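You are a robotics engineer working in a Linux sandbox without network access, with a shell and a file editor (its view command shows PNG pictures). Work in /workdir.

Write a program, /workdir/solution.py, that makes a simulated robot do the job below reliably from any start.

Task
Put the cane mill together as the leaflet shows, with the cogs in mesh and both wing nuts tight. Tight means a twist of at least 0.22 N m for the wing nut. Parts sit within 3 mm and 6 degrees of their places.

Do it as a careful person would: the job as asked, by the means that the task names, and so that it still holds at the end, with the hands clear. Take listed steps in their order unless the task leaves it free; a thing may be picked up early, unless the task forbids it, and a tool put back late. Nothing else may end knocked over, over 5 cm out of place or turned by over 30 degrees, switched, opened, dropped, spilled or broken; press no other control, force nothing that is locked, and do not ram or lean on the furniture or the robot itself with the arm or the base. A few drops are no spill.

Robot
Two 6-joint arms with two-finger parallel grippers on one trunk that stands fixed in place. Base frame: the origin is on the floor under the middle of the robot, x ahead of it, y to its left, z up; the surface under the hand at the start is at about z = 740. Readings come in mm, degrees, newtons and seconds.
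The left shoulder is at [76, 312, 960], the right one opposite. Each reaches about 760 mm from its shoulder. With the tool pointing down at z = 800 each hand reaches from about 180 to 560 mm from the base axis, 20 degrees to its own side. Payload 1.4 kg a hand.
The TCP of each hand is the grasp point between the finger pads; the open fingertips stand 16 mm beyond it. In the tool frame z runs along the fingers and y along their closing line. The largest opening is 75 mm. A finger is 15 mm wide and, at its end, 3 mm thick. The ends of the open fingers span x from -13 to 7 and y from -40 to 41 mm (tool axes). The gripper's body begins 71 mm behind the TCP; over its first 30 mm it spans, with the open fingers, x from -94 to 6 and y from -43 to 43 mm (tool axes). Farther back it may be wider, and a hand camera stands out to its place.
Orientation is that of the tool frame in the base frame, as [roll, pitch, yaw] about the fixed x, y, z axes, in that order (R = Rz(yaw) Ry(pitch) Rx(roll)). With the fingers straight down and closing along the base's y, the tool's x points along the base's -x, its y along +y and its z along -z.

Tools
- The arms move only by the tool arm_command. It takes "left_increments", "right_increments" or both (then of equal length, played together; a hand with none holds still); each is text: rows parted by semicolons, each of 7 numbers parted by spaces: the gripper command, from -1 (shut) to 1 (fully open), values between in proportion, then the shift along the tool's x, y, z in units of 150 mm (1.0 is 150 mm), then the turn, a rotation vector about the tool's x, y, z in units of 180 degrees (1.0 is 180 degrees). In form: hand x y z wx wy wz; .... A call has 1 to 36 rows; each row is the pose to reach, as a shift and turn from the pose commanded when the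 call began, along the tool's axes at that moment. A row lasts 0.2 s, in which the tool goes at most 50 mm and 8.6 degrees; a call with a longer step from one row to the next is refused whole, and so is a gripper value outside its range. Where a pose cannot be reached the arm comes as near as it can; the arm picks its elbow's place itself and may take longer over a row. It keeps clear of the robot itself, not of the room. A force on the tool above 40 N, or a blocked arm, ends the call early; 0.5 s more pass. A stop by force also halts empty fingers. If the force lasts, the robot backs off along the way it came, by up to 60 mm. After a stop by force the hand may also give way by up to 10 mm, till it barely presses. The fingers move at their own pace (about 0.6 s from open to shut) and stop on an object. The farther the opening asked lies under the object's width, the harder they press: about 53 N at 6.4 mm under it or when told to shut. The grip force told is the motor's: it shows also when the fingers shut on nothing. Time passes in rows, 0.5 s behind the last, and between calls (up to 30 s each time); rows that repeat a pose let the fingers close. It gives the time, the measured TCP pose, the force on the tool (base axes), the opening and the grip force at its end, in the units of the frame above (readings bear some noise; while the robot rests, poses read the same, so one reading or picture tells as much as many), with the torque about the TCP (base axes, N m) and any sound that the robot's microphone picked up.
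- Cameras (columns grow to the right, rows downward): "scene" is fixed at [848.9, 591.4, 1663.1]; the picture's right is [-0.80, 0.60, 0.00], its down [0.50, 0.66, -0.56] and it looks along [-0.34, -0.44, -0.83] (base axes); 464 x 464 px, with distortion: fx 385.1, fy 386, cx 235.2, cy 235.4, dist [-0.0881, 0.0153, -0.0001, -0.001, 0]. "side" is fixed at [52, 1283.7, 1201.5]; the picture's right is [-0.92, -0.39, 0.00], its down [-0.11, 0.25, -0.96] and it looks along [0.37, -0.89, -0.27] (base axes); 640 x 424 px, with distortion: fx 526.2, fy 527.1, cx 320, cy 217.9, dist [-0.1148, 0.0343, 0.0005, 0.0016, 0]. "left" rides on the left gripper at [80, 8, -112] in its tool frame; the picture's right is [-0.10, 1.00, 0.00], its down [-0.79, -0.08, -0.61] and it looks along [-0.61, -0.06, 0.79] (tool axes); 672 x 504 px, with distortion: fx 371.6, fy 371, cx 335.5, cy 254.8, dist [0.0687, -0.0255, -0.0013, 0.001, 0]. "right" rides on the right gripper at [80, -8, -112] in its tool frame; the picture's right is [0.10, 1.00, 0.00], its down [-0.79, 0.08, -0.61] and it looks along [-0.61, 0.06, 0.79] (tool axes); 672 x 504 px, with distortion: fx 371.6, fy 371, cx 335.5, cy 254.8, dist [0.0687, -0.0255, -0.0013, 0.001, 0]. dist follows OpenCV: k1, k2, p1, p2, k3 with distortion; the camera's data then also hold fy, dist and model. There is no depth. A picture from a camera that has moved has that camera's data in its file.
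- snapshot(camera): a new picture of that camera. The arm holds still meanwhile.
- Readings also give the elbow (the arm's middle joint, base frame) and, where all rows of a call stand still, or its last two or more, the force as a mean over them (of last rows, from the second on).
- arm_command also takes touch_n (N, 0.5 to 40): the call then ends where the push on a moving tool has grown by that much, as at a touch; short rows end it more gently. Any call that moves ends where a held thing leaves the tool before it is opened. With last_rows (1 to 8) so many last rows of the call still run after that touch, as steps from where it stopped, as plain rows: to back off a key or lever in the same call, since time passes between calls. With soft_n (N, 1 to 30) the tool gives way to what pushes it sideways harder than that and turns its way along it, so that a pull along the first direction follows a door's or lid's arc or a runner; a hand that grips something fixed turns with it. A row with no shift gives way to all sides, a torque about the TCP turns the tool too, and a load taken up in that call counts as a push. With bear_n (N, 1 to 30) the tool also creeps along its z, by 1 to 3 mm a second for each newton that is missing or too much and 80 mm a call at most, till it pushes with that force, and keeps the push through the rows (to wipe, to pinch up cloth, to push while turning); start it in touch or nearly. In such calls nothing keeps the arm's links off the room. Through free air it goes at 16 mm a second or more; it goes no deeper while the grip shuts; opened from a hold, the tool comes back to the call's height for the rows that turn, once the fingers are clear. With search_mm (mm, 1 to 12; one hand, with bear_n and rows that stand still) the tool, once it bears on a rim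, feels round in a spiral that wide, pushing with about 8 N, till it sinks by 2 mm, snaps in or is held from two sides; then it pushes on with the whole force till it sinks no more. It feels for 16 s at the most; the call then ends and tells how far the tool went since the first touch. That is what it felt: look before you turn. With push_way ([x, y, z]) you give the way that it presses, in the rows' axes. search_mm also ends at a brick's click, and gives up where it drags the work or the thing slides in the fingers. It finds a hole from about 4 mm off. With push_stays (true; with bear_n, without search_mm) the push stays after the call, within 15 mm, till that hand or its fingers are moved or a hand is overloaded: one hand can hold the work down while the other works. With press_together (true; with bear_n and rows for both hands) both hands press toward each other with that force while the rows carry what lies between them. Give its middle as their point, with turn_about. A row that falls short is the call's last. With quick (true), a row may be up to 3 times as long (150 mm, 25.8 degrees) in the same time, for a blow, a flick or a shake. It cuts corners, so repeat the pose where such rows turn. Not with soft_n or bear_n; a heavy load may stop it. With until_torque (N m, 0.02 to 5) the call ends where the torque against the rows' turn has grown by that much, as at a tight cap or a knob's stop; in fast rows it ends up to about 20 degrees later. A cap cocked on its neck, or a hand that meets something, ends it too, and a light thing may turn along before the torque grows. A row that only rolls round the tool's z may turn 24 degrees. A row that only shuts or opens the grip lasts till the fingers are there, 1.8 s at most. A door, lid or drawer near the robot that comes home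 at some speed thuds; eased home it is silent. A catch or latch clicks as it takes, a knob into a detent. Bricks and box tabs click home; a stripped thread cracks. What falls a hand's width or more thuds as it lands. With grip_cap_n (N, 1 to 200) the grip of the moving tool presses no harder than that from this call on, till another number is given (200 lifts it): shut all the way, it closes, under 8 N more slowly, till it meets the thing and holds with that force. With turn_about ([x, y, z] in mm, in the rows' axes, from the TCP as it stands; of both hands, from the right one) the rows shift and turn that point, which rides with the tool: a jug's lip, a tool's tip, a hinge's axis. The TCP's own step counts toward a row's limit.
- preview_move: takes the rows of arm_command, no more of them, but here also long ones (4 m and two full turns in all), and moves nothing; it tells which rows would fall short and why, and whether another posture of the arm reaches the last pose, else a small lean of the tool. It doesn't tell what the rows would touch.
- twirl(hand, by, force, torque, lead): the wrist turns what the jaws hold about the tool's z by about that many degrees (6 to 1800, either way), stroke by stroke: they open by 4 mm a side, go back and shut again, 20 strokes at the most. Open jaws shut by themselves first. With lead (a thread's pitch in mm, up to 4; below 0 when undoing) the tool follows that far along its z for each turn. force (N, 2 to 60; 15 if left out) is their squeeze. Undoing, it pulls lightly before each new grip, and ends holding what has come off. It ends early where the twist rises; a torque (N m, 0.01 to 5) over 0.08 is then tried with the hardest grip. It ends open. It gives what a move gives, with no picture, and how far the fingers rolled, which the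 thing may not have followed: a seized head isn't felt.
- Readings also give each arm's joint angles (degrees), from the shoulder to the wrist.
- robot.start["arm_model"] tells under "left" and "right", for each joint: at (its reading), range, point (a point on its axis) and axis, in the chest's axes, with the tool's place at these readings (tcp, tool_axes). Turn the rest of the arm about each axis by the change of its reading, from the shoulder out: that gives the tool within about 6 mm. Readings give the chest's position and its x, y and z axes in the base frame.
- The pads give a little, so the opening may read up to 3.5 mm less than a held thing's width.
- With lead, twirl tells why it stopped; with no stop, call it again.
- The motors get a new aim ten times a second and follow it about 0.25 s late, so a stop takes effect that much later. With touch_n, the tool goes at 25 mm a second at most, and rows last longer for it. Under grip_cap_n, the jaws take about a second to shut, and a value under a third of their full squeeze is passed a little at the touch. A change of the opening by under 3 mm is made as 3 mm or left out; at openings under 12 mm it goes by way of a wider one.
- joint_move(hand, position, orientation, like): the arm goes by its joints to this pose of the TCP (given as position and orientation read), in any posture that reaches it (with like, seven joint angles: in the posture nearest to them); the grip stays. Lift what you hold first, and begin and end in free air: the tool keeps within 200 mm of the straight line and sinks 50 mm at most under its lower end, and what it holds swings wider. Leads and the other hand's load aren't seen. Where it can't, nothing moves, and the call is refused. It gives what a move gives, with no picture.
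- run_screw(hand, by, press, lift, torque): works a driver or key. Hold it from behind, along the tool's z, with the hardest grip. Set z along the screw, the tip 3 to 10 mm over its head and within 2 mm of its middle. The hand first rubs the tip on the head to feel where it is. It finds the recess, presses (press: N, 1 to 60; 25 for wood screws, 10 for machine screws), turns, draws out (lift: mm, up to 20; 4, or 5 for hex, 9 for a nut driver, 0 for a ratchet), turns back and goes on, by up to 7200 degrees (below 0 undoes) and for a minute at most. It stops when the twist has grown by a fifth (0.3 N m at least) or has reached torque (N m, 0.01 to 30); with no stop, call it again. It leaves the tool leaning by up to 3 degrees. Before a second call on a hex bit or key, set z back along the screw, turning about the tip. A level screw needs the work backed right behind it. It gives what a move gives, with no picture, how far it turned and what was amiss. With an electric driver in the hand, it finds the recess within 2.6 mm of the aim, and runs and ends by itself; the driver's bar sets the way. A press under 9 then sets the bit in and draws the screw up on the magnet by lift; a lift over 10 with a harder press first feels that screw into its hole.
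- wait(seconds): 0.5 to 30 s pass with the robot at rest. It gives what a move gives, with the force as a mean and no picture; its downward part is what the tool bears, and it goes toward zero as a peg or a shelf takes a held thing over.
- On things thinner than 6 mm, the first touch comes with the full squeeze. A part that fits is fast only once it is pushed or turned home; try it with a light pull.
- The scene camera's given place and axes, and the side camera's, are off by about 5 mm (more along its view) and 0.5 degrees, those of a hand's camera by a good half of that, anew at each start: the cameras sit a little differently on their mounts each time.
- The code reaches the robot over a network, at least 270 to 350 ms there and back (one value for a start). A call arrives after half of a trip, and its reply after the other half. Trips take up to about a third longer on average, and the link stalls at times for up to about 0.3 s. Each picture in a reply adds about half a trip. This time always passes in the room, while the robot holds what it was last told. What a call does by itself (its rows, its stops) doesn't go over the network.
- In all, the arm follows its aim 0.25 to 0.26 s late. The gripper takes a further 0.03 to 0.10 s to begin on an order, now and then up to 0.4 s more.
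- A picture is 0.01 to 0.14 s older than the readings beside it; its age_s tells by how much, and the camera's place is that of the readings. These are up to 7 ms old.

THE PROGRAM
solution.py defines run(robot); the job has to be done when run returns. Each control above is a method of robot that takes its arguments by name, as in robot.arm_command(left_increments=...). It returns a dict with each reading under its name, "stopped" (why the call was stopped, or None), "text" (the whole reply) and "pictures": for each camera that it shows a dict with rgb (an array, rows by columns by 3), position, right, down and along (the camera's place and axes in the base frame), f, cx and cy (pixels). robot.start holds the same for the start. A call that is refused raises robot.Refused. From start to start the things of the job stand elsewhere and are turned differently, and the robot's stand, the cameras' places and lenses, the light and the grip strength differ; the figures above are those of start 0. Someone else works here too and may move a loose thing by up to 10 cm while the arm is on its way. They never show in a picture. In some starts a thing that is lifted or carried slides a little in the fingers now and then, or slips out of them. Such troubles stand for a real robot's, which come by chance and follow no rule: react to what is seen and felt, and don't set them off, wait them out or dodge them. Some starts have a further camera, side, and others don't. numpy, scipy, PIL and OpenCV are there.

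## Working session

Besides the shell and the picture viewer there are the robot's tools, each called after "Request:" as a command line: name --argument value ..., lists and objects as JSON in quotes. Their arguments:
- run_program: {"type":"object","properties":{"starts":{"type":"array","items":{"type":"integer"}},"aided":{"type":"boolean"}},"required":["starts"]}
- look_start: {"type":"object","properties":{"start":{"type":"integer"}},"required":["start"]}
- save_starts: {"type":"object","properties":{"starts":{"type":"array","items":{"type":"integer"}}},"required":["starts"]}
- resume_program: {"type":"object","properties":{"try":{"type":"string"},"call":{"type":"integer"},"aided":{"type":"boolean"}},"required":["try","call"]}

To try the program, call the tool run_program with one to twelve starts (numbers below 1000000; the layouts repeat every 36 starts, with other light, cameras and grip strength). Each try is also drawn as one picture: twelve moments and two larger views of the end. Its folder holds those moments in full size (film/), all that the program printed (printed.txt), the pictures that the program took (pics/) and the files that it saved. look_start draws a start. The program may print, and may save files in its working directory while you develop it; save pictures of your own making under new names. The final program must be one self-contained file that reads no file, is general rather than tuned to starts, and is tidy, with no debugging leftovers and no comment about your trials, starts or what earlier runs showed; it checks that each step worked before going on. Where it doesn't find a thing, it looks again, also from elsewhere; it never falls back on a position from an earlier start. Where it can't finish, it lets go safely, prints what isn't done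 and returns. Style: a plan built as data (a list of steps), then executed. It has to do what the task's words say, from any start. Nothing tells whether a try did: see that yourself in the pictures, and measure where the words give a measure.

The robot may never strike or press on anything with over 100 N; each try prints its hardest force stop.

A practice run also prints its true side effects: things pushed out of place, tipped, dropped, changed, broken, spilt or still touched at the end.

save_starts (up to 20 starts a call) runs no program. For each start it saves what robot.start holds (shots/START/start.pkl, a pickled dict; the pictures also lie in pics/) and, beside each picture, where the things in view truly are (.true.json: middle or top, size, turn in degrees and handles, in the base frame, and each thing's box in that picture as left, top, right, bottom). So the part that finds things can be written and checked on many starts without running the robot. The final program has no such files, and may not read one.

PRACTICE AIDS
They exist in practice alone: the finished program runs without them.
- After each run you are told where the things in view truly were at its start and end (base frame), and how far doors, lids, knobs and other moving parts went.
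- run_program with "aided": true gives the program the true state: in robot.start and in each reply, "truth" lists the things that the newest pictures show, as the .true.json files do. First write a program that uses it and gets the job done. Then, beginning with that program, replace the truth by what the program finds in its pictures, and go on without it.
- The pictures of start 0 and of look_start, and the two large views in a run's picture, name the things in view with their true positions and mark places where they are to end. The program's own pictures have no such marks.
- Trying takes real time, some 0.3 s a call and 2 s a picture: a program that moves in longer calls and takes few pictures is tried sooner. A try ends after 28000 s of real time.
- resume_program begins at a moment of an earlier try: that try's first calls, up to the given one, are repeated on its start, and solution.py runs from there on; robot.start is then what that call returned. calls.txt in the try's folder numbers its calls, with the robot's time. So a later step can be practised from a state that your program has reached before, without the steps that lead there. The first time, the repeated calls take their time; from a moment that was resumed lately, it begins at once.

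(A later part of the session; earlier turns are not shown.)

```bash
cd /workdir; cat src/f_arm.py src/g_find.py
```

```text
# ------------------------------------------------------------------------------------ an arm
# A posture is the six angles that move, counted so that both arms share one chain of links.

LINKS = np.array([[(0, 0, 0), (0, 0, 1)], [(20, 0, 0), (0, 1, 0)], [(0, 0, 264), (0, 1, 0)],
                  [(-60, 0, 245), (0, 1, 0)], [(0, 0, 73.9), (1, 0, 0)], [(0, 0, 0), (0, 0, 1)]])
FLANGE = vec(44, 0, 166.4)
LOWEST, HIGHEST = vec(-100, -80, 32, -83, -83, -113), vec(100, 112, 168, 83, 83, 113)
STIFFNESS = np.radians([80, 80, 80, 10, 10, 10])            # N m per degree
FRICTION = vec(0.3, 1.18, 0.8, 0.64, 0.64, 0.6)             # degrees that a joint trails its command
SHOULDER, WRIST_JOINTS = vec(0, 1, 0, 0, 0, 0), vec(0, 0, 0, 1, 1, 1)
# A dying shake of the wrist, which leaves its joints where they are told to be in spite of friction.
SHAKE = np.outer([1, -0.92, 0.85, -0.77, 0.69, -0.62, 0.54, -0.39, 0], [0, 0, 0, 2.5, 1.85, 1.85])
PLAY = vec(0.07, 0.05, 0.05, 0.08, 0.1, 0.1)                # degrees that no calibration explains
# An arm's errors: joint offsets, sag per N m, shift of the shoulder, shift and turn of the hand.
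USUAL_ERRORS = vec(*[0] * 6, 0, 0.1, 0.1, 0.3, 0.3, 0, *[0] * 9)
ERROR_SIZES = vec(*[2.0] * 6, 0.01, 0.06, 0.06, 0.2, 0.2, 0.1, 2, 2, 2, 1.2, 1.2, 1.5, 0.2, 0.2, 0.2)


def chain(posture):
    """The joints' places and axes and the tool's pose, counted from the shoulder."""
    place, R, places, axes = np.zeros(3), np.eye(3), [], []
    for angle, (link, axis) in zip(posture, LINKS):
        place = place + R @ link
        places.append(place)
        axes.append(R @ axis)
        R = R @ turn(axis * angle)
    return np.array(places), np.array(axes), Pose(place + R @ FLANGE, R)


def unchain(pose):
    """The posture that puts the tool at this pose; the elbow stays straight if it is too far."""
    wrist = pose.p - pose.R @ FLANGE
    swing = np.degrees(np.arctan2(wrist[1], wrist[0]))
    R = rot_z(-swing) @ pose.R
    lean, dip = np.degrees([np.arcsin(np.clip(-R[1, 2], -1, 1)), np.arctan2(R[0, 2], R[2, 2]) % (2 * np.pi)])
    roll = Pose(R=rot_x(-lean) @ rot_y(-dip) @ R).yaw
    out, _, up = vec(norm(wrist[:2]), 0, wrist[2]) - LINKS[1, 0] - rot_y(dip) @ LINKS[4, 0]
    upper, lower = norm(LINKS[2, 0]), norm(LINKS[3, 0])
    bend = np.arccos(np.clip((out ** 2 + up ** 2 - upper ** 2 - lower ** 2) / (2 * upper * lower), -1, 1))
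    shoulder = np.degrees(np.arctan2(out, up) - np.arctan2(lower * np.sin(bend), upper + lower * np.cos(bend)))
    elbow = np.degrees(bend - np.arctan2(*LINKS[3, 0, ::2]))
    return vec(swing, shoulder, elbow, dip - shoulder - elbow, lean, roll)


def lever_rates(places, axes, point):
    """The point's shift per radian of each joint, which is also its torque per newton."""
    return np.cross(axes, point - places).T


def own_weight(posture):
    """The torques that the arm's weight puts on its joints."""
    places, axes, tool = chain(posture)
    torques = np.zeros(6)
    for point, weight, joints in ((places[2], 10, 2), (places[3], 8, 3), (tool((-40, 0, -115)), 12, 6)):
        levers = point - places[:joints]
        torques[:joints] -= weight * (axes[:joints, 0] * levers[:, 1] - axes[:joints, 1] * levers[:, 0]) / 1000
    return torques


@functools.lru_cache(4000)
def aimed(heading, pitch):
    """The tool's axes with the fingers closing level and leaning by pitch toward the heading."""
    return rot_z(heading) @ rot_y(-pitch) @ np.diag([-1.0, 1, -1])


def eased(count):
    return 0.5 - 0.5 * np.cos(np.pi * np.arange(1, count + 1) / count)


class Trouble(Exception):
    """Something did not go as planned."""


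class Lost(Trouble):
    """A thing is not where it was believed to be."""

    def __init__(self, thing, how):
        super().__init__(f"the {thing.kind} {how}")
        self.thing = thing


class Push(NamedTuple):
    """A force (N, base axes) at a point in the tool's frame, and a twist (N m) about the vertical."""
    force: np.ndarray = np.zeros(3)
    point: np.ndarray = np.zeros(3)
    twist: float = 0.0


class Arm:
    """One arm: where its hand truly is, and commands that make up for its soft, sticky joints."""

    def __init__(self, robot, name):
        self.robot, self.name, self.side = robot, name, 1 if name == "left" else -1
        self.shoulder = np.round(robot.start["chest position"]) + vec(60, 300 * self.side, 0)
        self.errors, self.fix = USUAL_ERRORS.copy(), Pose()
        self.bias, self.band, self.ways = vec(0, -0.2, -0.1, -0.1, 0, 0), FRICTION.copy(), np.zeros(6)
        self.opening, self.strain = 75.0, np.zeros(6)
        self.held, self.grasp, self.span, self.watching = None, None, 0.0, False
        self.read(robot.start)
        self.sent = self.posture.copy()
        self.mount = chain(self.posture)[2].shifted(self.shoulder).inv() @ View(robot.start["pictures"][name]).pose

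    def read(self, reply):
        R = Rotation.from_euler("xyz", reply[self.name + "_orientation"], degrees=True).as_matrix()
        self.posture = unchain(Pose(reply[self.name + "_position"] - self.shoulder, R))
        self.width, self.reply = reply[self.name + "_width"], reply

    def check_load(self):
        if self.held and self.width < 0.6 * self.span:
            thing, self.held = self.held, None
            thing.pose = self.tool @ self.grasp
            raise Lost(thing, "has slipped out of the fingers")

    def tool_at(self, posture, errors=None):
        """The hand's true pose when the joints read this posture."""
        offsets, sag, shift, hand = np.split(self.errors if errors is None else errors, [6, 12, 15])
        tool = chain(posture + offsets + sag * own_weight(posture + offsets))[2]
        return tool.shifted(self.shoulder + shift) @ Pose().nudged(hand) @ self.fix

    def posture_for(self, pose):
        offsets, sag, shift, hand = np.split(self.errors, [6, 12, 15])
        angles = unchain((pose @ (Pose().nudged(hand) @ self.fix).inv()).shifted(-self.shoulder - shift))
        return angles - offsets - sag * own_weight(angles - sag * own_weight(angles))

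    @property
    def tool(self):
        return self.tool_at(self.posture)

    def room(self, pose):
        """How many degrees the joint nearest to its limit has left at this pose."""
        posture = self.posture_for(pose)
        return min((posture - LOWEST).min(), (HIGHEST - posture).min())

    def give(self, posture, push):
        """How many degrees the joints give under the held thing's weight and a push."""
        places, axes, tool = chain(posture)
        torques = push.force @ lever_rates(places, axes, tool(push.point)) / 1000 + push.twist * axes[:, 2]
        if self.held:
            middle = tool(self.grasp(self.held.model.middle))
            torques += WEIGHTS.get(self.held.kind, 0.0) * lever_rates(places, axes, middle)[2] / 1000
        return torques / STIFFNESS

    def send(self, commands, opening=None, **options):
        """Plays postures as rows, adding rows where a step is too long. Returns why it stopped."""
        self.opening = self.opening if opening is None else opening
        rows, last = [], self.sent
        for command in commands:
            step = chain(command)[2].minus(chain(last)[2]) / (3 if options.get("quick") else 1)
            rows += list(np.linspace(last, command, 2 + int(max(norm(step[:3]) / 46, norm(step[3:]) / 8)))[1:])
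            last = command
        for first in range(0, len(rows), 36):
            origin, lines = chain(self.sent)[2].inv(), []
            for row in rows[first:first + 36]:
                step = origin @ chain(row)[2]
                numbers = self.opening / 37.5 - 1, *step.p / 150, *turn_of(step.R) / 180
                lines.append(" ".join(f"{number:.6f}" for number in numbers))
            reply = self.robot.arm_command(**{self.name + "_increments": ";".join(lines)}, **options)
            self.read(reply)
            self.sent = rows[first:first + 36][-1]
            broken_off = reply["stopped"] or "bear_n" in options or "out of reach" in reply["text"]
            if broken_off:
                self.get_in_step("is now the measured one" in reply["text"])
            self.check_load()
            if broken_off:
                return reply["stopped"] or "it fell short"
        return None

    def get_in_step(self, known):
        """Starts afresh from the measured pose, after a call that has changed the command."""
        self.sent, self.ways, self.strain = self.posture.copy(), np.zeros(6), np.zeros(6)
        if not known:
            self.strain = self.give(self.posture, Push())
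            self.sent = np.clip(self.posture + self.bias + self.strain, LOWEST + 1.5, HIGHEST - 1.5)
            pose = chain(self.sent)[2].shifted(self.shoulder)
            with contextlib.suppress(self.robot.Refused):
                self.read(self.robot.joint_move(
                    hand=self.name, position=list(pose.p), like=self.reply[self.name + "_joint angles"],
                    orientation=list(Rotation.from_matrix(pose.R).as_euler("xyz", degrees=True))))

    def leads(self, posture, ways):
        """How far the commands have to be ahead of joints that move these ways; load adds friction."""
        return self.bias + ways * self.band * (1 + 0.075 * (own_weight(posture)[1] - 8.5) * SHOULDER)

    def follow(self, postures, push=Push(), learn=True, rest=1, **options):
        """Goes through the postures, leading each joint by its friction and by the push."""
        commands, last, moved = [], self.posture, np.zeros(6)
        lead = np.clip(self.sent - last - self.strain, self.leads(last, -1), self.leads(last, 1))
        fading = self.strain - self.give(last, push)
        for count, posture in enumerate(postures):
            self.strain = self.give(posture, push) + fading * max(0.0, 1 - (count + 1) / min(len(postures), 5))
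            going = np.abs(posture - last) > 0.03
            ways = np.where(going, np.sign(posture - last), self.ways)
            lead = np.where(going, self.leads(posture, ways), lead)
            moved = np.where(ways == self.ways, moved, 0) + np.abs(posture - last) * going
            last, self.ways = np.where(going, posture, last), ways
            commands.append(last + lead + self.strain)
        stopped = self.send(commands + commands[-1:] * rest, **options)
        if learn and not stopped:
            self.learn(moved > 1.0)
        return stopped

    def learn(self, moved):
        """Takes note of how far the joints that have just moved trail their commands."""
        surprise = self.sent - self.strain - self.posture - self.leads(self.posture, self.ways)
        surprise = np.clip(surprise, -0.5, 0.5) * moved
        self.bias = np.clip(self.bias + 0.25 * surprise, -0.7 * FRICTION, 0.5 * FRICTION)
        self.band = np.clip(self.band + 0.2 * surprise * self.ways, 0.65 * FRICTION, 1.4 * FRICTION)

    def travel(self, corners, pace=1.0, **options):
        """Goes by the joints from corner to corner, slowing down at each."""
        postures, last = [], self.posture
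        for corner in corners:
            poses = [chain(posture)[2] for posture in np.linspace(last, corner, 5)]
            steps = [b.minus(a) for a, b in zip(poses, poses[1:])]
            length = 4 * max(max(norm(step[:3]) / 42, norm(step[3:]) / 7.5) for step in steps)
            postures += [last + share * (corner - last) for share in eased(2 + int(1.5 * length / pace))]
            last = corner
        return self.follow(postures, **options)

    def line(self, start, goal, speed):
        """The postures of a straight move at about this many mm a second."""
        step = goal.minus(start)
        count = 1 + int(max(norm(step[:3]), 3 * norm(step[3:])) / (0.2 * speed) + 0.7)
        return [self.posture_for(start.nudged(share * step)) for share in eased(count)]

    def slide(self, goal, speed=60.0, **options):
        return self.follow(self.line(self.tool, goal, speed), **options)

    def arc(self, start, pivot, angle, pace):
        """The postures in which the hand goes round an upright axis at about so many degrees a second."""
        count = 2 + int(abs(angle) / (0.2 * pace))
        shares = (eased(count) + np.arange(1, count + 1) / count) / 2
        return [self.posture_for(start.turned_about(pivot, rot_z(share * angle))) for share in shares]

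    def rates(self, point):
        """Per degree of each joint, the shift of a point in the tool's frame and the turn about the vertical."""
        places, axes, tool = chain(self.posture + self.errors[:6])
        return np.vstack([np.radians(lever_rates(places, axes, tool(point))), axes[:, 2]])

    def aim(self, point, goal, within, spin_within=None):
        """Turns the wrist alone until the shoulder alone would lower the tool's point to where it is in the goal pose.

        With spin_within, it also brings the tool's turn about the vertical to that of the goal.
        """
        extra, joints = np.zeros(6), [1, 3, 4] + [5] * bool(spin_within)
        for count in range(4):
            rates, turns = self.rates(point), np.zeros(6)
            miss = np.r_[goal(point) - self.tool(point), goal.minus(self.tool)[5]]
            turns[joints] = np.linalg.solve(rates[:len(joints), joints], miss[:len(joints)])
            miss -= rates[:, 1] * miss[2] / rates[2, 1]
            if count == 3 or norm(miss[:2]) < within and abs(miss[3]) < (spin_within or np.inf):
                return norm(miss[:2])
            moving = WRIST_JOINTS * (np.abs(turns) > vec(0, 0, 0, 0.12 * within, 0.17 * within, 0.4 * (spin_within or 1)))
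            wanted = self.posture + moving * np.clip(turns, -3, 3)
            self.send(wanted + self.bias + self.strain + moving * (extra + np.sign(turns) * SHAKE))
            extra += 0.5 * moving * np.clip(wanted - self.posture, -0.5, 0.5)
            self.ways = np.zeros(6)

    def sink(self, point, height, speed=12.0, free=False):
        """Takes the tool's point to this height by the shoulder alone; free says that it will touch nothing."""
        drop = height - self.tool(point)[2]
        angle = drop / self.rates(point)[2, 1]
        again, self.ways = (self.ways == np.sign(angle) * SHOULDER).all(), np.sign(angle) * SHOULDER
        first = self.sent if again else self.posture + self.leads(self.posture, self.ways) + self.strain
        self.send([first + share * angle * SHOULDER for share in np.linspace(0, 1, 2 + int(abs(drop) / (0.2 * speed)))])
        self.learn(SHOULDER * free)

    def press(self, push):
        """Builds up this push where the hand stands."""
        more = self.give(self.posture, push) - self.strain
        self.strain = self.strain + more
        return self.send([self.sent + share * more for share in (0.25, 0.5, 0.75, 1, 1)])

    def slacken(self, opening=None):
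        """Takes all force out of the command, so that no joint moves when the fingers let go."""
        self.ways, self.strain = np.zeros(6), self.give(self.posture, Push())
        return self.send([self.posture + self.bias + self.strain] * 3, opening=opening)

    def grip(self, opening, **options):
        return self.send([self.sent] * 3, opening=opening, **options)

    def snapshot(self):
        view = View(self.robot.snapshot(camera=self.name)["pictures"][self.name])
        view.pose = self.tool @ self.mount
        view.screens = [(hand_model(round(self.width)), self.mount.inv(), 1.5)]
        return view

    def correct(self, view):
        """Takes the hand to be where its fitted view says."""
        self.fix = Pose()
        self.fix = self.tool.inv() @ view.pose @ self.mount.inv()

    def find_mount(self, view):
        """Fits the camera's place on the hand to the outline of the fingers in its picture."""
        hand, pose, screens = Thing("hand", Pose(), finger_outline(self.width)), view.pose, view.screens
        view.pose, view.screens = self.mount, []
        fit([view], [hand], [], {view: loose(3, 3, 4, 0.1, 0.1, 0.1)}, (10, 8, 6, 4, 3, 2, 1.5, 1, 1))
        self.mount, view.pose, view.screens = view.pose, pose, screens

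    def balls(self, posture, opening, load=None):
        """Balls that cover the hand, what it holds (points in the tool's frame) and the forearm."""
        places, _, tool = chain(posture + self.errors[:6] + self.errors[6:12] * own_weight(posture))
        hand = hand_balls(2 * round(opening / 2), self.side)
        if load is not None:
            hand = np.vstack([hand, np.c_[load, np.zeros(len(load))]])
        links = np.r_[np.linspace(places[2], places[3], 10), np.linspace(places[3], places[4], 4)]
        centres = np.vstack([self.tool_at(posture)(hand[:, :3]), links + self.shoulder])
        return centres, np.r_[hand[:, 3], np.full(len(links), 48)]

    def load(self):
        """Points that cover the held thing, in the tool's frame."""
        return self.grasp(self.held.model.skin(7)) if self.held else None

    def limbs(self, posture=None):
        """The hand, wrist and forearm as things that stand in the other arm's way and view."""
        posture = self.posture if posture is None else posture
        tool, (places, axes, _) = self.tool_at(posture), chain(posture + self.errors[:6])
        along = (places[3] - places[2]) / norm(places[3] - places[2])
        forearm = Pose(places[2] + self.shoulder, np.array([np.cross(axes[2], along), axes[2], along]).T)
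        return [Thing("arm", tool, hand_model(round(self.width))), Thing("arm", tool, WRIST),
                Thing("arm", forearm, FOREARM)]

    def facing(self, point, distance, pitch, swing):
        """The pose in which the camera has the point in the part of its picture that the fingers leave free."""
        R = aimed(np.degrees(np.arctan2(*(point - self.shoulder)[1::-1])) + swing, pitch)
        return Pose(point - R @ self.mount((0, -0.36 * distance, distance)), R)


# ------------------------------------------------------------------------ finding the things

LONG = 55.0     # a body of a greater radius shows its direction by its colour alone


def ground(scene, points):
    """The height of what a thing would rest on at each of these places."""
    heights = np.full(len(points), TABLE)
    for thing in scene:
        if thing.kind in ("bed", "rack", "beam"):
            top = thing.pose(thing.model.body.corners)[:, 2].max()
            over = thing.model.body.gaps(thing.pose.inv()(points * (1, 1, 0) + (top - 5) * UP)) < 0
            heights[over] = np.maximum(heights[over], top)
    return heights


def colour_peaks(views, kind, stance, scene):
    """Poses in this stance, likeliest first, at which the views show the kind's colour and outline."""
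    body = MODELS[kind].body
    middle = stance(body.middle)
    level, spacing = (middle[2], 3.0) if body.radius < 200 else (10.0, 6.0)
    grid = np.stack(np.meshgrid(np.arange(200, 960, spacing), np.arange(-700, 700, spacing), [level], indexing="ij"), -1)
    grid[..., 2] += ground(scene, grid.reshape(-1, 3)).reshape(grid.shape[:3])
    votes, counts = np.zeros((2, grid.size // 3), np.float32)
    for view in views:
        seen = view.shows(grid.reshape(-1, 3), scene)
        votes[seen] += sample(view.likeness(kind), view.project(grid.reshape(-1, 3)[seen])[0]) - 0.3
        counts += seen
    votes = (votes / (counts + 0.3)).reshape(grid.shape[:2])
    steps = np.arange(-int(body.radius / spacing) - 7, int(body.radius / spacing) + 8) * spacing
    patch = np.stack(np.meshgrid(steps + middle[0], steps + middle[1], [level], indexing="ij"), -1).reshape(-1, 3)
    yaws = np.arange(0, 180, 4 if body.radius > 200 else 8 if body.radius > LONG else 180)
    turned, matches = [stance.turned_about(middle, rot_z(yaw)) for yaw in yaws], []
    for pose in turned:
        gaps = body.gaps(pose.inv()(patch)).reshape(len(steps), -1)
        inside, round_about = gaps < 1, (gaps > 7) & (gaps < 20)
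        stencil = inside / inside.sum() - 0.4 * round_about / round_about.sum()
        matches.append(cv2.filter2D(votes, -1, stencil, borderType=cv2.BORDER_CONSTANT))
    best, which = np.max(matches, 0), np.argmax(matches, 0)
    peaks = np.argwhere((best > 0.08) & (best == cv2.dilate(best, np.ones((7, 7), np.uint8))))
    return [turned[which[i, j]].shifted(grid[i, j, 0] - (*middle[:2], level))
            for i, j in sorted(peaks, key=lambda peak: -best[tuple(peak)])]


def confirmation(view, thing, scene):
    """How well the view confirms the thing by its edges, less what it lacks of its colour."""
    support, count = edge_support([view], thing, scene)
    points = thing.pose(visible_faces(view, thing, scene))
    colour = sample(view.likeness(thing.kind), view.project(points)[0]).sum() / (len(points) + 1) if len(points) else 0.0
    return support * min(1.0, count / 25) + 0.4 * min(0.0, colour - 0.6)


def pin_down(view, thing, scene, shift, swing):
    """Fits a resting thing that is within so many mm and degrees; returns how well the view confirms it."""
    pixels = shift * view.focal[0] / norm(thing.pose(thing.model.middle) - view.pose.p)
    blurs = [blur for blur in (10, 6, 4, 2) if blur < max(0.4 * pixels, 5)]
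    start, middle, count, tries = thing.pose, thing.pose(thing.model.body.middle), int(swing / 16) + 1, []
    for spin in swing * (2 * spread(count) - 1):
        thing.pose = start.turned_about(middle, rot_z(spin))
        tries.append((search([view], thing, scene, loose(shift, shift, 0, 0, 0, swing / count), blurs), thing.pose))
    thing.pose = max(tries, key=lambda found: found[0])[1]
    fit([view], [thing], scene, {thing: loose(3, 3, 1.5, 0.3, 0.3, 0.3 * swing / count)}, (3, 2, 2, 1.5, 1, 1))
    return confirmation(view, thing, scene)


def detect(views, kind, stance, scene, count):
    """Up to so many things of this kind that rest in this stance and are not in the scene yet."""
    found, body = [], MODELS[kind].body
    period = PERIODS.get(kind, 0) if abs(stance.R[2, 2]) > 0.99 else 360
    spins = (0, 180) if body.radius > LONG and period == 360 else (0,)
    for pose in colour_peaks(views, kind, stance, scene)[:2 * count + 4]:
        others, middle = scene + found, pose(body.middle)
        if any(other.model.gaps(other.pose.inv()([middle]))[0] < 5 for other in others):
            continue
        ranked = sorted(views, key=lambda view: -visibility(view, Thing(kind, pose), others))[:1 + len(spins)]
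        tries = [[Thing(kind, pose.turned_about(middle, rot_z(spin))) for _ in ranked] for spin in spins]
        for things in tries:
            for view, thing in zip(ranked, things):
                thing.support = pin_down(view, thing, others, min(4 + body.radius / 3, 20),
                                         12 if body.radius > LONG else period / 2)
        things = max(tries, key=lambda things: sum(thing.support for thing in things))
        best = max(things, key=lambda thing: thing.support - 0.12 * things.index(thing))
        if best.support > 0.33:
            found.append(best)
        if sum(thing.support > 0.55 for thing in found) == count:
            break
    return sorted(found, key=lambda thing: -thing.support)[:count]


def visibility(view, thing, scene):
    """How well the view shows the thing: all of it matters more than nearness."""
    share = len(visible_faces(view, thing, scene)) / len(thing.model.paint)
    return share ** 3 * view.frames(thing.pose(thing.model.corners)).mean() ** 2 / norm(thing.pose.p - view.pose.p) ** 2
```

```bash
cd /workdir; cat src/h_cell.py src/i_survey.py
```

```text
# ------------------------------------------------------------------------------ the workplace

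LANDMARKS = ("post", "guide", "beam")


class Cell:
    """Both arms and all that stands on the table: safe ways to move, and looking at things."""

    def __init__(self, robot):
        self.robot, self.things, self.missing, self.bed, self.built = robot, [], [], None, {}
        self.dice = np.random.default_rng(0)
        self.arms = {name: Arm(robot, name) for name in ("left", "right")}

    def other(self, arm):
        return self.arms["right" if arm.side > 0 else "left"]

    def nearest(self, point):
        return self.arms["left" if point[1] > 0 else "right"]

    def loose(self, kind):
        """The things of this kind that are not built in yet."""
        return [thing for thing in self.things if thing.kind == kind and not thing.seat]

    def besides(self, *things):
        return [thing for thing in self.things if thing not in things]

    def clearances(self, arm, postures, obstacles=None, opening=None, load=None, tips=True):
        """For each posture, how near the arm and its load come to the obstacles (40 mm at the most).

        Without tips, the ends of the fingers count as 6 mm higher: they may come close to what is under them.
        """
        balls = [arm.balls(posture, arm.width if opening is None else opening, load) for posture in postures]
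        centres, radii = np.array([ball[0] for ball in balls]), balls[0][1]
        if not tips:
            for ball, posture in zip(centres, postures):
                ends = np.linalg.norm(ball - arm.tool_at(posture).p, axis=1) < 55
                ball[ends, 2] = np.maximum(ball[ends, 2], ball[ends, 2].min() + 6)
        gaps = np.minimum(centres[..., 2] - radii - TABLE, 40)
        reach = (radii + 40)[:, None]
        low, high = centres - reach, centres + reach
        lowest, highest = low.min((0, 1)), high.max((0, 1))
        for thing in self.besides(arm.held) + self.other(arm).limbs() if obstacles is None else obstacles:
            corners = thing.pose(thing.model.corners)
            least, most = corners.min(0), corners.max(0)
            if (lowest < most).all() and (highest > least).all():
                near = (low < most).all(2) & (high > least).all(2)
                apart = thing.model.gaps(thing.pose.inv()(centres[near])) - np.broadcast_to(radii, near.shape)[near]
                gaps[near] = np.minimum(gaps[near], apart)
        return gaps.min(1)

    def way_out(self, arm, pose, opening=None):
        """The nearest pose with room all round, from which a straight slide leads to this one."""
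        load, things = arm.load(), self.besides(arm.held)
        shifts = [vec(0, 0, rise) for rise in (0, 15, 30, 50, 75)]
        shifts += [rot_z(turned) @ vec(aside, 0, rise) for turned in range(0, 360, 45)
                   for aside, rise in ((18, 12), (36, 12), (56, 15))]
        found = []
        for shift in sorted(shifts, key=lambda shift: norm(shift * (1.3, 1.3, 1))):
            if arm.room(pose.shifted(shift)) > -2:
                postures = [arm.posture_for(pose.shifted(share * shift)) for share in np.linspace(0, 1, 5)]
                gaps = self.clearances(arm, postures, things, opening, load)
                if gaps.min() > min(gaps[0], 6) - 1:
                    found.append((gaps[-1] - 0.05 * norm(shift), shift))
                    if gaps[-1] > 16:
                        break
        return pose.shifted(max(found, key=lambda way: way[0])[1]) if found else pose

    def route(self, arm, goal, margin, opening):
        """The corners of a short way to the goal posture that keeps this far from everything, or None."""
        load, ends = arm.load(), np.array([arm.posture, goal])
        end_places = np.array([arm.tool_at(end).p for end in ends])
        end_gaps = self.clearances(arm, ends, None, opening, load)

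        def free(postures):
            away = np.linalg.norm([arm.tool_at(posture).p - end_places for posture in postures], axis=2)
            needed = np.minimum((end_gaps - 3 + away * margin / 200).min(1), margin)
            return self.clearances(arm, postures, None, opening, load) >= needed

        @functools.lru_cache(None)
        def clear(i, j):
            count = 3 + int(np.abs((corners[j] - corners[i]) * (9, 9, 7, 4, 3, 2)).sum() / 16)
            postures = np.linspace(corners[i], corners[j], count)
            return all(free(some).all() for some in (postures[count // 2::count], postures[::3], postures[1::3], postures[2::3]))

        shifts = [(0, 0, 30), (0, 0, 70), (0, 0, 130), (-70, 0, 20), (-70, 0, 90), (0, -50 * arm.side, 60), (0, 50 * arm.side, 60)]
        corners = [*ends, *[arm.posture_for(arm.tool_at(end).shifted(shift)) for end in ends for shift in shifts]]
        corners += [ends[0] + share * (goal - ends[0]) + (0, -back, bend, level * (back - bend), 0, 0)
                    for share, level in ((0, 1), (0.3, 0.6), (0.5, 0.6), (0.7, 0.6), (1, 1))
                    for back, bend in ((8, 0), (18, 4), (30, 14), (45, 22))]
        corners += [corner + self.dice.normal(0, (10, 8, 12, 20, 15, 25)) for corner in corners * (margin < 20) * 2]
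        corners = np.clip(corners, np.minimum(LOWEST, ends.min(0)), np.maximum(HIGHEST, ends.max(0)))
        if clear(0, 1):
            return corners[1:2]
        efforts = np.abs((corners[:, None] - corners) * (1.4, 1.6, 1.2, 1, 1, 1)).max(2) + 6
        efforts[:, ~free(corners)] = np.inf
        for _ in range(600):
            before, way = dijkstra(efforts, indices=0, return_predecessors=True)[1], [1]
            if before[1] < 0:
                break
            while way[0]:
                way.insert(0, before[way[0]])
            blocked = next((leg for leg in zip(way, way[1:]) if not clear(*leg)), None)
            if blocked is None:
                return corners[way[1:]]
            efforts[blocked] = np.inf
        return None

    def withdraw(self, arm):
        """Slides the hand out to where it has room."""
        for _ in range(3):
            out = self.way_out(arm, arm.tool)
            if norm(out.p - arm.tool.p) < 1:
                break
            arm.slide(out, 50, learn=False)

    def make_way(self, arm, poses):
        """Sends the other arm off if it is where this one has to go."""
        postures, other = [arm.posture_for(pose) for pose in poses], self.other(arm)
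        free = self.clearances(arm, postures, [], load=arm.load())
        if (self.clearances(arm, postures, other.limbs(), load=arm.load()) < np.minimum(free, 30)).any():
            self.park(other)

    def move(self, arm, pose, margins=(24, 14), **options):
        """Takes the hand to the pose round all that is in the way; tells whether there was a way."""
        self.withdraw(arm)
        arm.fix, arm.watching = Pose(), False
        for margin in margins:
            corners = self.route(arm, arm.posture_for(pose), margin, max(arm.width, options.get("opening", 0)))
            if corners is not None:
                stopped = arm.travel(corners, pace=0.8 if arm.held else 1.0, **options)
                if stopped:
                    raise Trouble(f"the {arm.name} arm was stopped: {stopped}")
                return True
        return False

    def go(self, arm, pose, **options):
        """The same, with the other arm sent off if need be."""
        self.make_way(arm, [pose])
        if not self.move(arm, pose, (24,), **options):
            self.park(self.other(arm))
            if not self.move(arm, pose, (24, 14, 8), **options):
                raise Trouble(f"there is no clear way for the {arm.name} arm")

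    def park(self, arm):
        """Takes the arm out of the other one's way."""
        if arm.side * arm.tool.p[1] < 330:
            self.move(arm, Pose((370, 400 * arm.side, TABLE + 230), aimed(0, 5)), (24, 14, 8))
        arm.watching = False

    def picture(self, arm):
        """A new view from this hand, in which the other arm is known to hide things."""
        view = arm.snapshot()
        view.screens += [(limb.model, view.pose.inv() @ limb.pose, 3) for limb in self.other(arm).limbs()]
        return view

    def face(self, arm, point, distance, pitch, swing=0.0):
        """A view of the point, as nearly from this distance and side as is safe."""
        self.park(self.other(arm))
        changes = itertools.product((0, 20, -20, 45, -45), (0, 10, -10, 20, 35), (0, 0.15, 0.3, 0.6, -0.2))
        for more_swing, more_pitch, farther in sorted(changes, key=lambda c: norm(np.multiply(c, (1, 1.5, 120)))):
            pose = arm.facing(point, distance * (1 + farther), pitch + more_pitch, swing + more_swing)
            if arm.room(pose) > 2 and self.clearances(arm, [arm.posture_for(pose)])[0] > 25:
                self.go(arm, pose, rest=2)
                return self.look(arm)[0] if self.bed else self.picture(arm)
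        raise Trouble(f"the {arm.name} camera cannot get a view")

    def watch(self, arm, poses, sights):
        """Places the other hand's camera where it shows the sights (things) while this arm goes to the poses."""
        eye = self.other(arm)
        limbs = [limb for pose in [*poses, arm.tool] for limb in arm.limbs(arm.posture_for(pose))]
        scene, view = self.besides(arm.held) + limbs[:3], View(self.robot.start["pictures"][eye.name])
        view.screens = [(hand_model(75), eye.mount.inv(), 1.5)]
        middle = np.mean([thing.pose(thing.model.middle) for thing in sights], 0)

        def worth(pose):
            view.pose = pose @ eye.mount
            seen = [visible_edges(view, thing, scene)[2].sum() + 2 for thing in [self.bed, *sights]]
            return np.exp(np.log(seen).mean()) / norm(view.pose.p - middle) ** 1.5

        def clear(pose):
            return self.clearances(eye, [eye.posture_for(pose)], self.things + limbs, 75)[0] > 35

        places = [eye.facing(middle, distance, pitch, swing) for distance in (230, 270, 320, 380)
                  for pitch in range(5, 60, 10) for swing in (-60, -40, -20, 0, 20, 40, 60)]
        ranked = sorted((pose for pose in places if eye.room(pose) > 3), key=worth, reverse=True)
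        best = next(filter(clear, ranked), None)
        if best is None:
            self.park(eye)
        elif not (eye.watching and clear(eye.tool) and worth(eye.tool) > 0.7 * worth(best)):
            eye.watching = self.move(eye, best, opening=75, rest=2)

    def look(self, arm, unsure=None):
        """Takes pictures at the mill and corrects by them the poses of the hands and of the held thing.

        Also corrects those of the unsure things, each within its spread.
        """
        arms, held, unsure = [arm] + [self.other(arm)] * self.other(arm).watching, arm.held, dict(unsure or {})
        views = [self.picture(one) for one in arms]
        marks = [self.bed] + [thing for thing in self.things if thing.seat and thing.kind in LANDMARKS]
        cameras = {view: loose(3, 3, 3, 0.5, 0.5, 0.5) for view in views}
        if held:
            held.pose = arm.tool @ arm.grasp
            cameras[held] = loose(0, 0, 0, 0, 0, 0)
        fit(views, marks, self.things, cameras, (8, 6, 4, 3, 2, 1.5), held)
        if held:
            find_slide(views, held, self.things, arm.tool.R)
            unsure[held] = loose(1.2, 0.5, 1.2, 0.3, 1.5, 1, axes=arm.tool.R)
        marks += [thing for thing in unsure if thing not in marks]
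        fit(views, marks, self.things, cameras | unsure, (4, 3, 3, 2, 2, 1.5, 1, 1, 1), held)
        for one, view in zip(arms, views):
            one.correct(view)
        if held:
            arm.grasp = arm.tool.inv() @ held.pose
        return views


def find_slide(views, thing, scene, tool_axes):
    """Moves a held thing to where the views show it, if it has slid or swung in the fingers."""
    start, found = thing.pose, []
    for drop, reach in ((0, 2), (4, 8), (18, 10)):
        thing.pose = start.shifted(-drop * UP)
        scope = np.c_[np.r_[reach * UP, 0, 0, 0], np.r_[np.cross(tool_axes[:, 1], UP) * (1 + reach / 4), 0, 0, 0],
                      np.r_[0, 0, 0, tool_axes[:, 1] * (1 + reach / 2)]]
        score = search(views, thing, scene, scope, (6, 4, 2) if drop else (4, 2))
        found.append((score - 0.06 * (drop > 0), thing.pose if drop else start))
    thing.pose = max(found, key=lambda pair: pair[0])[1]


# -------------------------------------------------------------------------- the first survey

def rough_bed(views):
    """The bed's pose, from the green that the views show at the height of its top."""
    spacing = 3.0
    xs, ys = np.arange(200, 900, spacing), np.arange(-450, 450, spacing)
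    grid = np.stack([*np.meshgrid(xs, ys, indexing="ij"), np.full((len(xs), len(ys)), TABLE + BED_HEIGHT)], -1)
    votes = np.zeros(grid.shape[:2], np.float32)
    for view in views:
        seen = view.shows(grid.reshape(-1, 3)).reshape(votes.shape)
        votes += seen * (sample(view.likeness("bed"), view.project(grid)[0]) - 0.4)
    patch = np.stack(np.meshgrid(*[np.arange(-60, 61) * spacing] * 2, [-1.0], indexing="ij"), -1).reshape(-1, 3)
    found = []
    for yaw in np.arange(-140, -39, 2.0):
        gaps = MODELS["bed"].gaps(patch @ rot_z(yaw)).reshape(121, 121)
        stencil = (1.0 * (gaps < 0) - 0.5 * ((gaps > 6) & (gaps < 24))).astype(np.float32)
        match = cv2.filter2D(votes, -1, stencil / (gaps < 0).sum(), borderType=cv2.BORDER_CONSTANT)
        found.append((match.max(), *grid[np.unravel_index(match.argmax(), match.shape)], yaw))
    score, *place = max(found)
    return upright(*place), score


def sight_bed(view):
    """The bed's pose in the camera's frame and how exactly the view tells it, or None."""
    rough = rough_bed([view])[0]
    for along in (0, -25, -50, -75, 25, 50):
        bed = Thing("bed", rough @ upright(along, 0, 0))
        scope = np.c_[loose(14, 14, 0, 5, 5, 4), np.r_[0.06 * (bed.pose.p - view.pose.p), 0, 0, 0]]
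        search([view], bed, [], scope, (10, 10, 6, 6, 4, 4))
        fit([view], [bed], [], {bed: loose(6, 6, 6, 3, 3, 2)}, (5, 4, 4, 3, 3, 2))
        told = fit([view], [bed], [], {bed: loose(6, 6, 6, 3, 3, 2)}, (3, 2, 1.5, 1, 1, 1))[bed]
        support, count = edge_support([view], bed, [])
        if support > 0.7 and count > 100:
            return view.pose.inv() @ bed.pose, told
    return None


def calibrate(arms, sightings, bed):
    """Finds both arms' errors and the bed's pose from sightings (arm, posture, seen pose, told)."""
    size = len(USUAL_ERRORS)

    def unpack(amounts):
        errors = {arm: USUAL_ERRORS + ERROR_SIZES * amounts[k * size:][:size] for k, arm in enumerate(arms)}
        return errors, bed.nudged(loose(30, 30, 0, 0, 0, 5) @ amounts[-3:])

    weights = []
    for arm, posture, _, told in sightings:
        places, axes, _ = chain(posture)
        play = np.vstack([np.radians(lever_rates(places + arm.shoulder, axes, bed.p)), axes.T]) * PLAY
        doubt = 4 * np.linalg.inv(told + 1e-3 * np.eye(6)) + play @ play.T + np.diag([0.1] * 3 + [0.002] * 3)
        weights.append(np.linalg.inv(np.linalg.cholesky(doubt)))

    def misses(amounts):
        errors, pose = unpack(amounts)
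        found = [weight @ (arm.tool_at(posture, errors[arm]) @ arm.mount @ seen).minus(pose)
                 for (arm, posture, seen, _), weight in zip(sightings, weights)]
        return np.concatenate([miss / (1 + (miss / 3) ** 2) ** 0.25 for miss in found] + [amounts])

    best = least_squares(misses, np.zeros(len(arms) * size + 3), ftol=1e-4)
    errors, pose = unpack(best.x)
    for arm in arms:
        arm.errors = errors[arm]
    return pose


def get_bearings(cell):
    """Finds the bed and, by looking at it from several sides, the errors of both arms."""
    unknown = Model(box((280, 900), (-650, 650), (0, 155)), box((680, 950), (-350, 450), (0, 290)))
    cell.things = [Thing("unknown", Pose((0, 0, TABLE)), unknown)]
    for arm in cell.arms.values():
        arm.find_mount(View(cell.robot.start["pictures"][arm.name]))
        if arm.tool.p[2] < TABLE + 200:
            arm.travel([arm.posture + (0, -12, 0, 12, 0, 0)])
        cell.park(arm)
    pose, score = rough_bed([View(picture) for picture in cell.robot.start["pictures"].values()])
    if score < 0.3:
        pose = upright(500, 0, TABLE + BED_HEIGHT, -90)
    sightings, views = [], []
    for arm in cell.arms.values():
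        count = 0
        for distance, pitch, swing, aside in ((360, 5, 15, 0), (260, 25, -20, 0), (270, 12, 50, 0), (380, 10, 0, 90),
                                              (380, 10, 0, -90), (300, 20, 20, 0), (300, 0, -10, 0)):
            view = cell.face(arm, pose((aside, -30, 0)), distance, pitch, swing * arm.side)
            views.append((arm, view, arm.posture))
            sighting = sight_bed(view)
            if sighting:
                sightings.append((arm, arm.posture, *sighting))
                pose = calibrate(list(cell.arms.values()), sightings, pose)
                count += 1
            if count == 3:
                break
        else:
            raise Trouble("the bed is not to be seen")
        for ahead, aside, pitch in ((700, 330, 22), (600, 370, 12), (500, 300, 4), (400, 380, -5), (340, 300, -10)):
            views.append((arm, cell.face(arm, vec(ahead, aside * arm.side, TABLE), 360, pitch), arm.posture))
        cell.park(arm)
    for arm, view, posture in views:
        view.pose = arm.tool_at(posture) @ arm.mount
    cell.bed = Thing("bed", pose)
    cell.things = [cell.bed]
    return [view for _, view, _ in views]


# What lies on the table, in the order in which it is looked for: kind, number, height of its foot.
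STOCK = (("side roller", 3, 6), ("post", 2, 0), ("beam", 1, 0), ("guide", 1, 0), ("crank", 1, 0), ("grip", 1, 0),
         ("strainer", 1, 0), ("bush", 6, 0), ("wing nut", 2, 0))


def sort_rollers(cell, views):
    """Tells the drive roller by the longer end of its shaft, and finds the rack under the rollers."""
    rollers, end = cell.loose("side roller"), Model(Round(5.5, 118, 145, weights=(0, 1, 0)))

    def length(roller):
        supports = []
        for view in sorted(views, key=lambda view: -visibility(view, Thing("end", roller.pose, end), cell.things))[:3]:
            thing = Thing("side roller", roller.pose)
            pin_down(view, thing, [other for other in cell.things if other is not roller], 6, 15)
            thing = Thing("end", thing.pose, end)
            fit([view], [thing], [], {thing: loose(1, 1, 0, 0, 0, 0)}, (2, 1.5, 1))
            supports.append(edge_support([view], thing, [])[0])
        return np.mean(supports)

    drive = max(rollers, key=length)
    drive.kind, drive.model = "drive roller", MODELS["drive roller"]
    places = np.array([roller.pose.p[:2] for roller in rollers])
    along = np.linalg.svd(places - places.mean(0))[2][0]
    cell.things.append(Thing("rack", upright(*places.mean(0), TABLE, np.degrees(np.arctan2(*along[::-1])))))


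def survey(cell):
    """Finds the bed and all the parts, looking from more places while any is missing."""
    views = get_bearings(cell)
    cell.things += [Thing("leaflet", pose) for pose in colour_peaks(views, "leaflet", Pose(), cell.things)[:1]]
    for kind, count, foot in STOCK:
        cell.things += detect(views, kind, upright(0, 0, foot), cell.things, count)
        cell.missing += [Thing(kind, None) for _ in range(count - len(cell.loose(kind)))]
    find_missing(cell)
    sort_rollers(cell, views)


# ------------------------------------------------------------- looking for what has gone astray

def examine(cell, thing):
    """Looks at a thing from near and from two sides and finds how it lies; tells whether it is there at all."""
    middle, others = thing.pose(thing.model.middle), cell.besides(thing)
    views = [cell.face(cell.nearest(middle), middle, 170 + thing.model.radius, pitch, swing + cell.dice.uniform(-15, 15))
             for pitch, swing in ((5, -30), (25, 30))]
    starts, found = [thing.pose], []
    for stance in STANCES[thing.kind]:
        for spin in range(0, PERIODS.get(thing.kind, 30) if abs(stance.R[2, 2]) > 0.99 else 360, 30):
            pose = upright(0, 0, ground(others, middle[None])[0], spin) @ stance
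            starts.append(pose.shifted((middle - pose(thing.model.middle)) * (1, 1, 0)))
    for start, askew in itertools.product(starts, (0, 1)):
        thing.pose = start
        search(views, thing, others, loose(12, 12, 2 + 10 * askew, 12 * askew, 12 * askew, 15), (10, 6, 4, 2))
        fit(views, [thing], others, {thing: loose(3, 3, 3, *[0.3 + 6 * askew] * 2, 6)}, (4, 3, 2, 1.5, 1, 1))
        found.append((np.mean([confirmation(view, thing, others) for view in views]) - 0.06 * askew, thing.pose))
    support, thing.pose = max(found, key=lambda pair: pair[0])
    note("examined", thing.kind, support, thing.pose.p, thing.pose.tilt, *[(round(s, 2), round(p.tilt)) for s, p in sorted(found, key=lambda f: -f[0])[1:6]])
    return support > 0.4


def candidates(cell, lost):
    """Things that may be the lost one: at its last place, round about that, and then all over the table."""
    near, views, refuted = (lost.pose or cell.bed.pose).p[:2], [], []
    if lost.pose:
        yield Thing(lost.kind, lost.pose)
    spots = sorted(itertools.product((380, 640), (-430, -150, 150, 430)), key=lambda spot: norm(spot - near))
    for spot in [near, near, *spots]:
        point = vec(*spot, TABLE)
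        views.append(cell.face(cell.nearest(point), point, 330, 10, cell.dice.uniform(-40, 40)))
        found = [thing for stance in STANCES[lost.kind]
                 for thing in detect(views[-2:], lost.kind, stance, cell.things + refuted, 1)]
        note("sought", point, *[(thing.support, *thing.pose.p, thing.pose.tilt) for thing in found])
        for thing in sorted(found, key=lambda thing: -thing.support):
            if all(norm(thing.pose.p - other.pose.p) > 20 for other in refuted):
                refuted.append(Thing(thing.kind, thing.pose))
                yield thing


def find_missing(cell):
    """Finds each part that has gone astray or has not been seen yet."""
    while cell.missing:
        for thing in candidates(cell, cell.missing[0]):
            cell.things.append(thing)
            with contextlib.suppress(Trouble):
                if examine(cell, thing):
                    break
            cell.things.remove(thing)
        else:
            raise Trouble(f"the {cell.missing[0].kind} is nowhere to be seen")
        del cell.missing[0]
```

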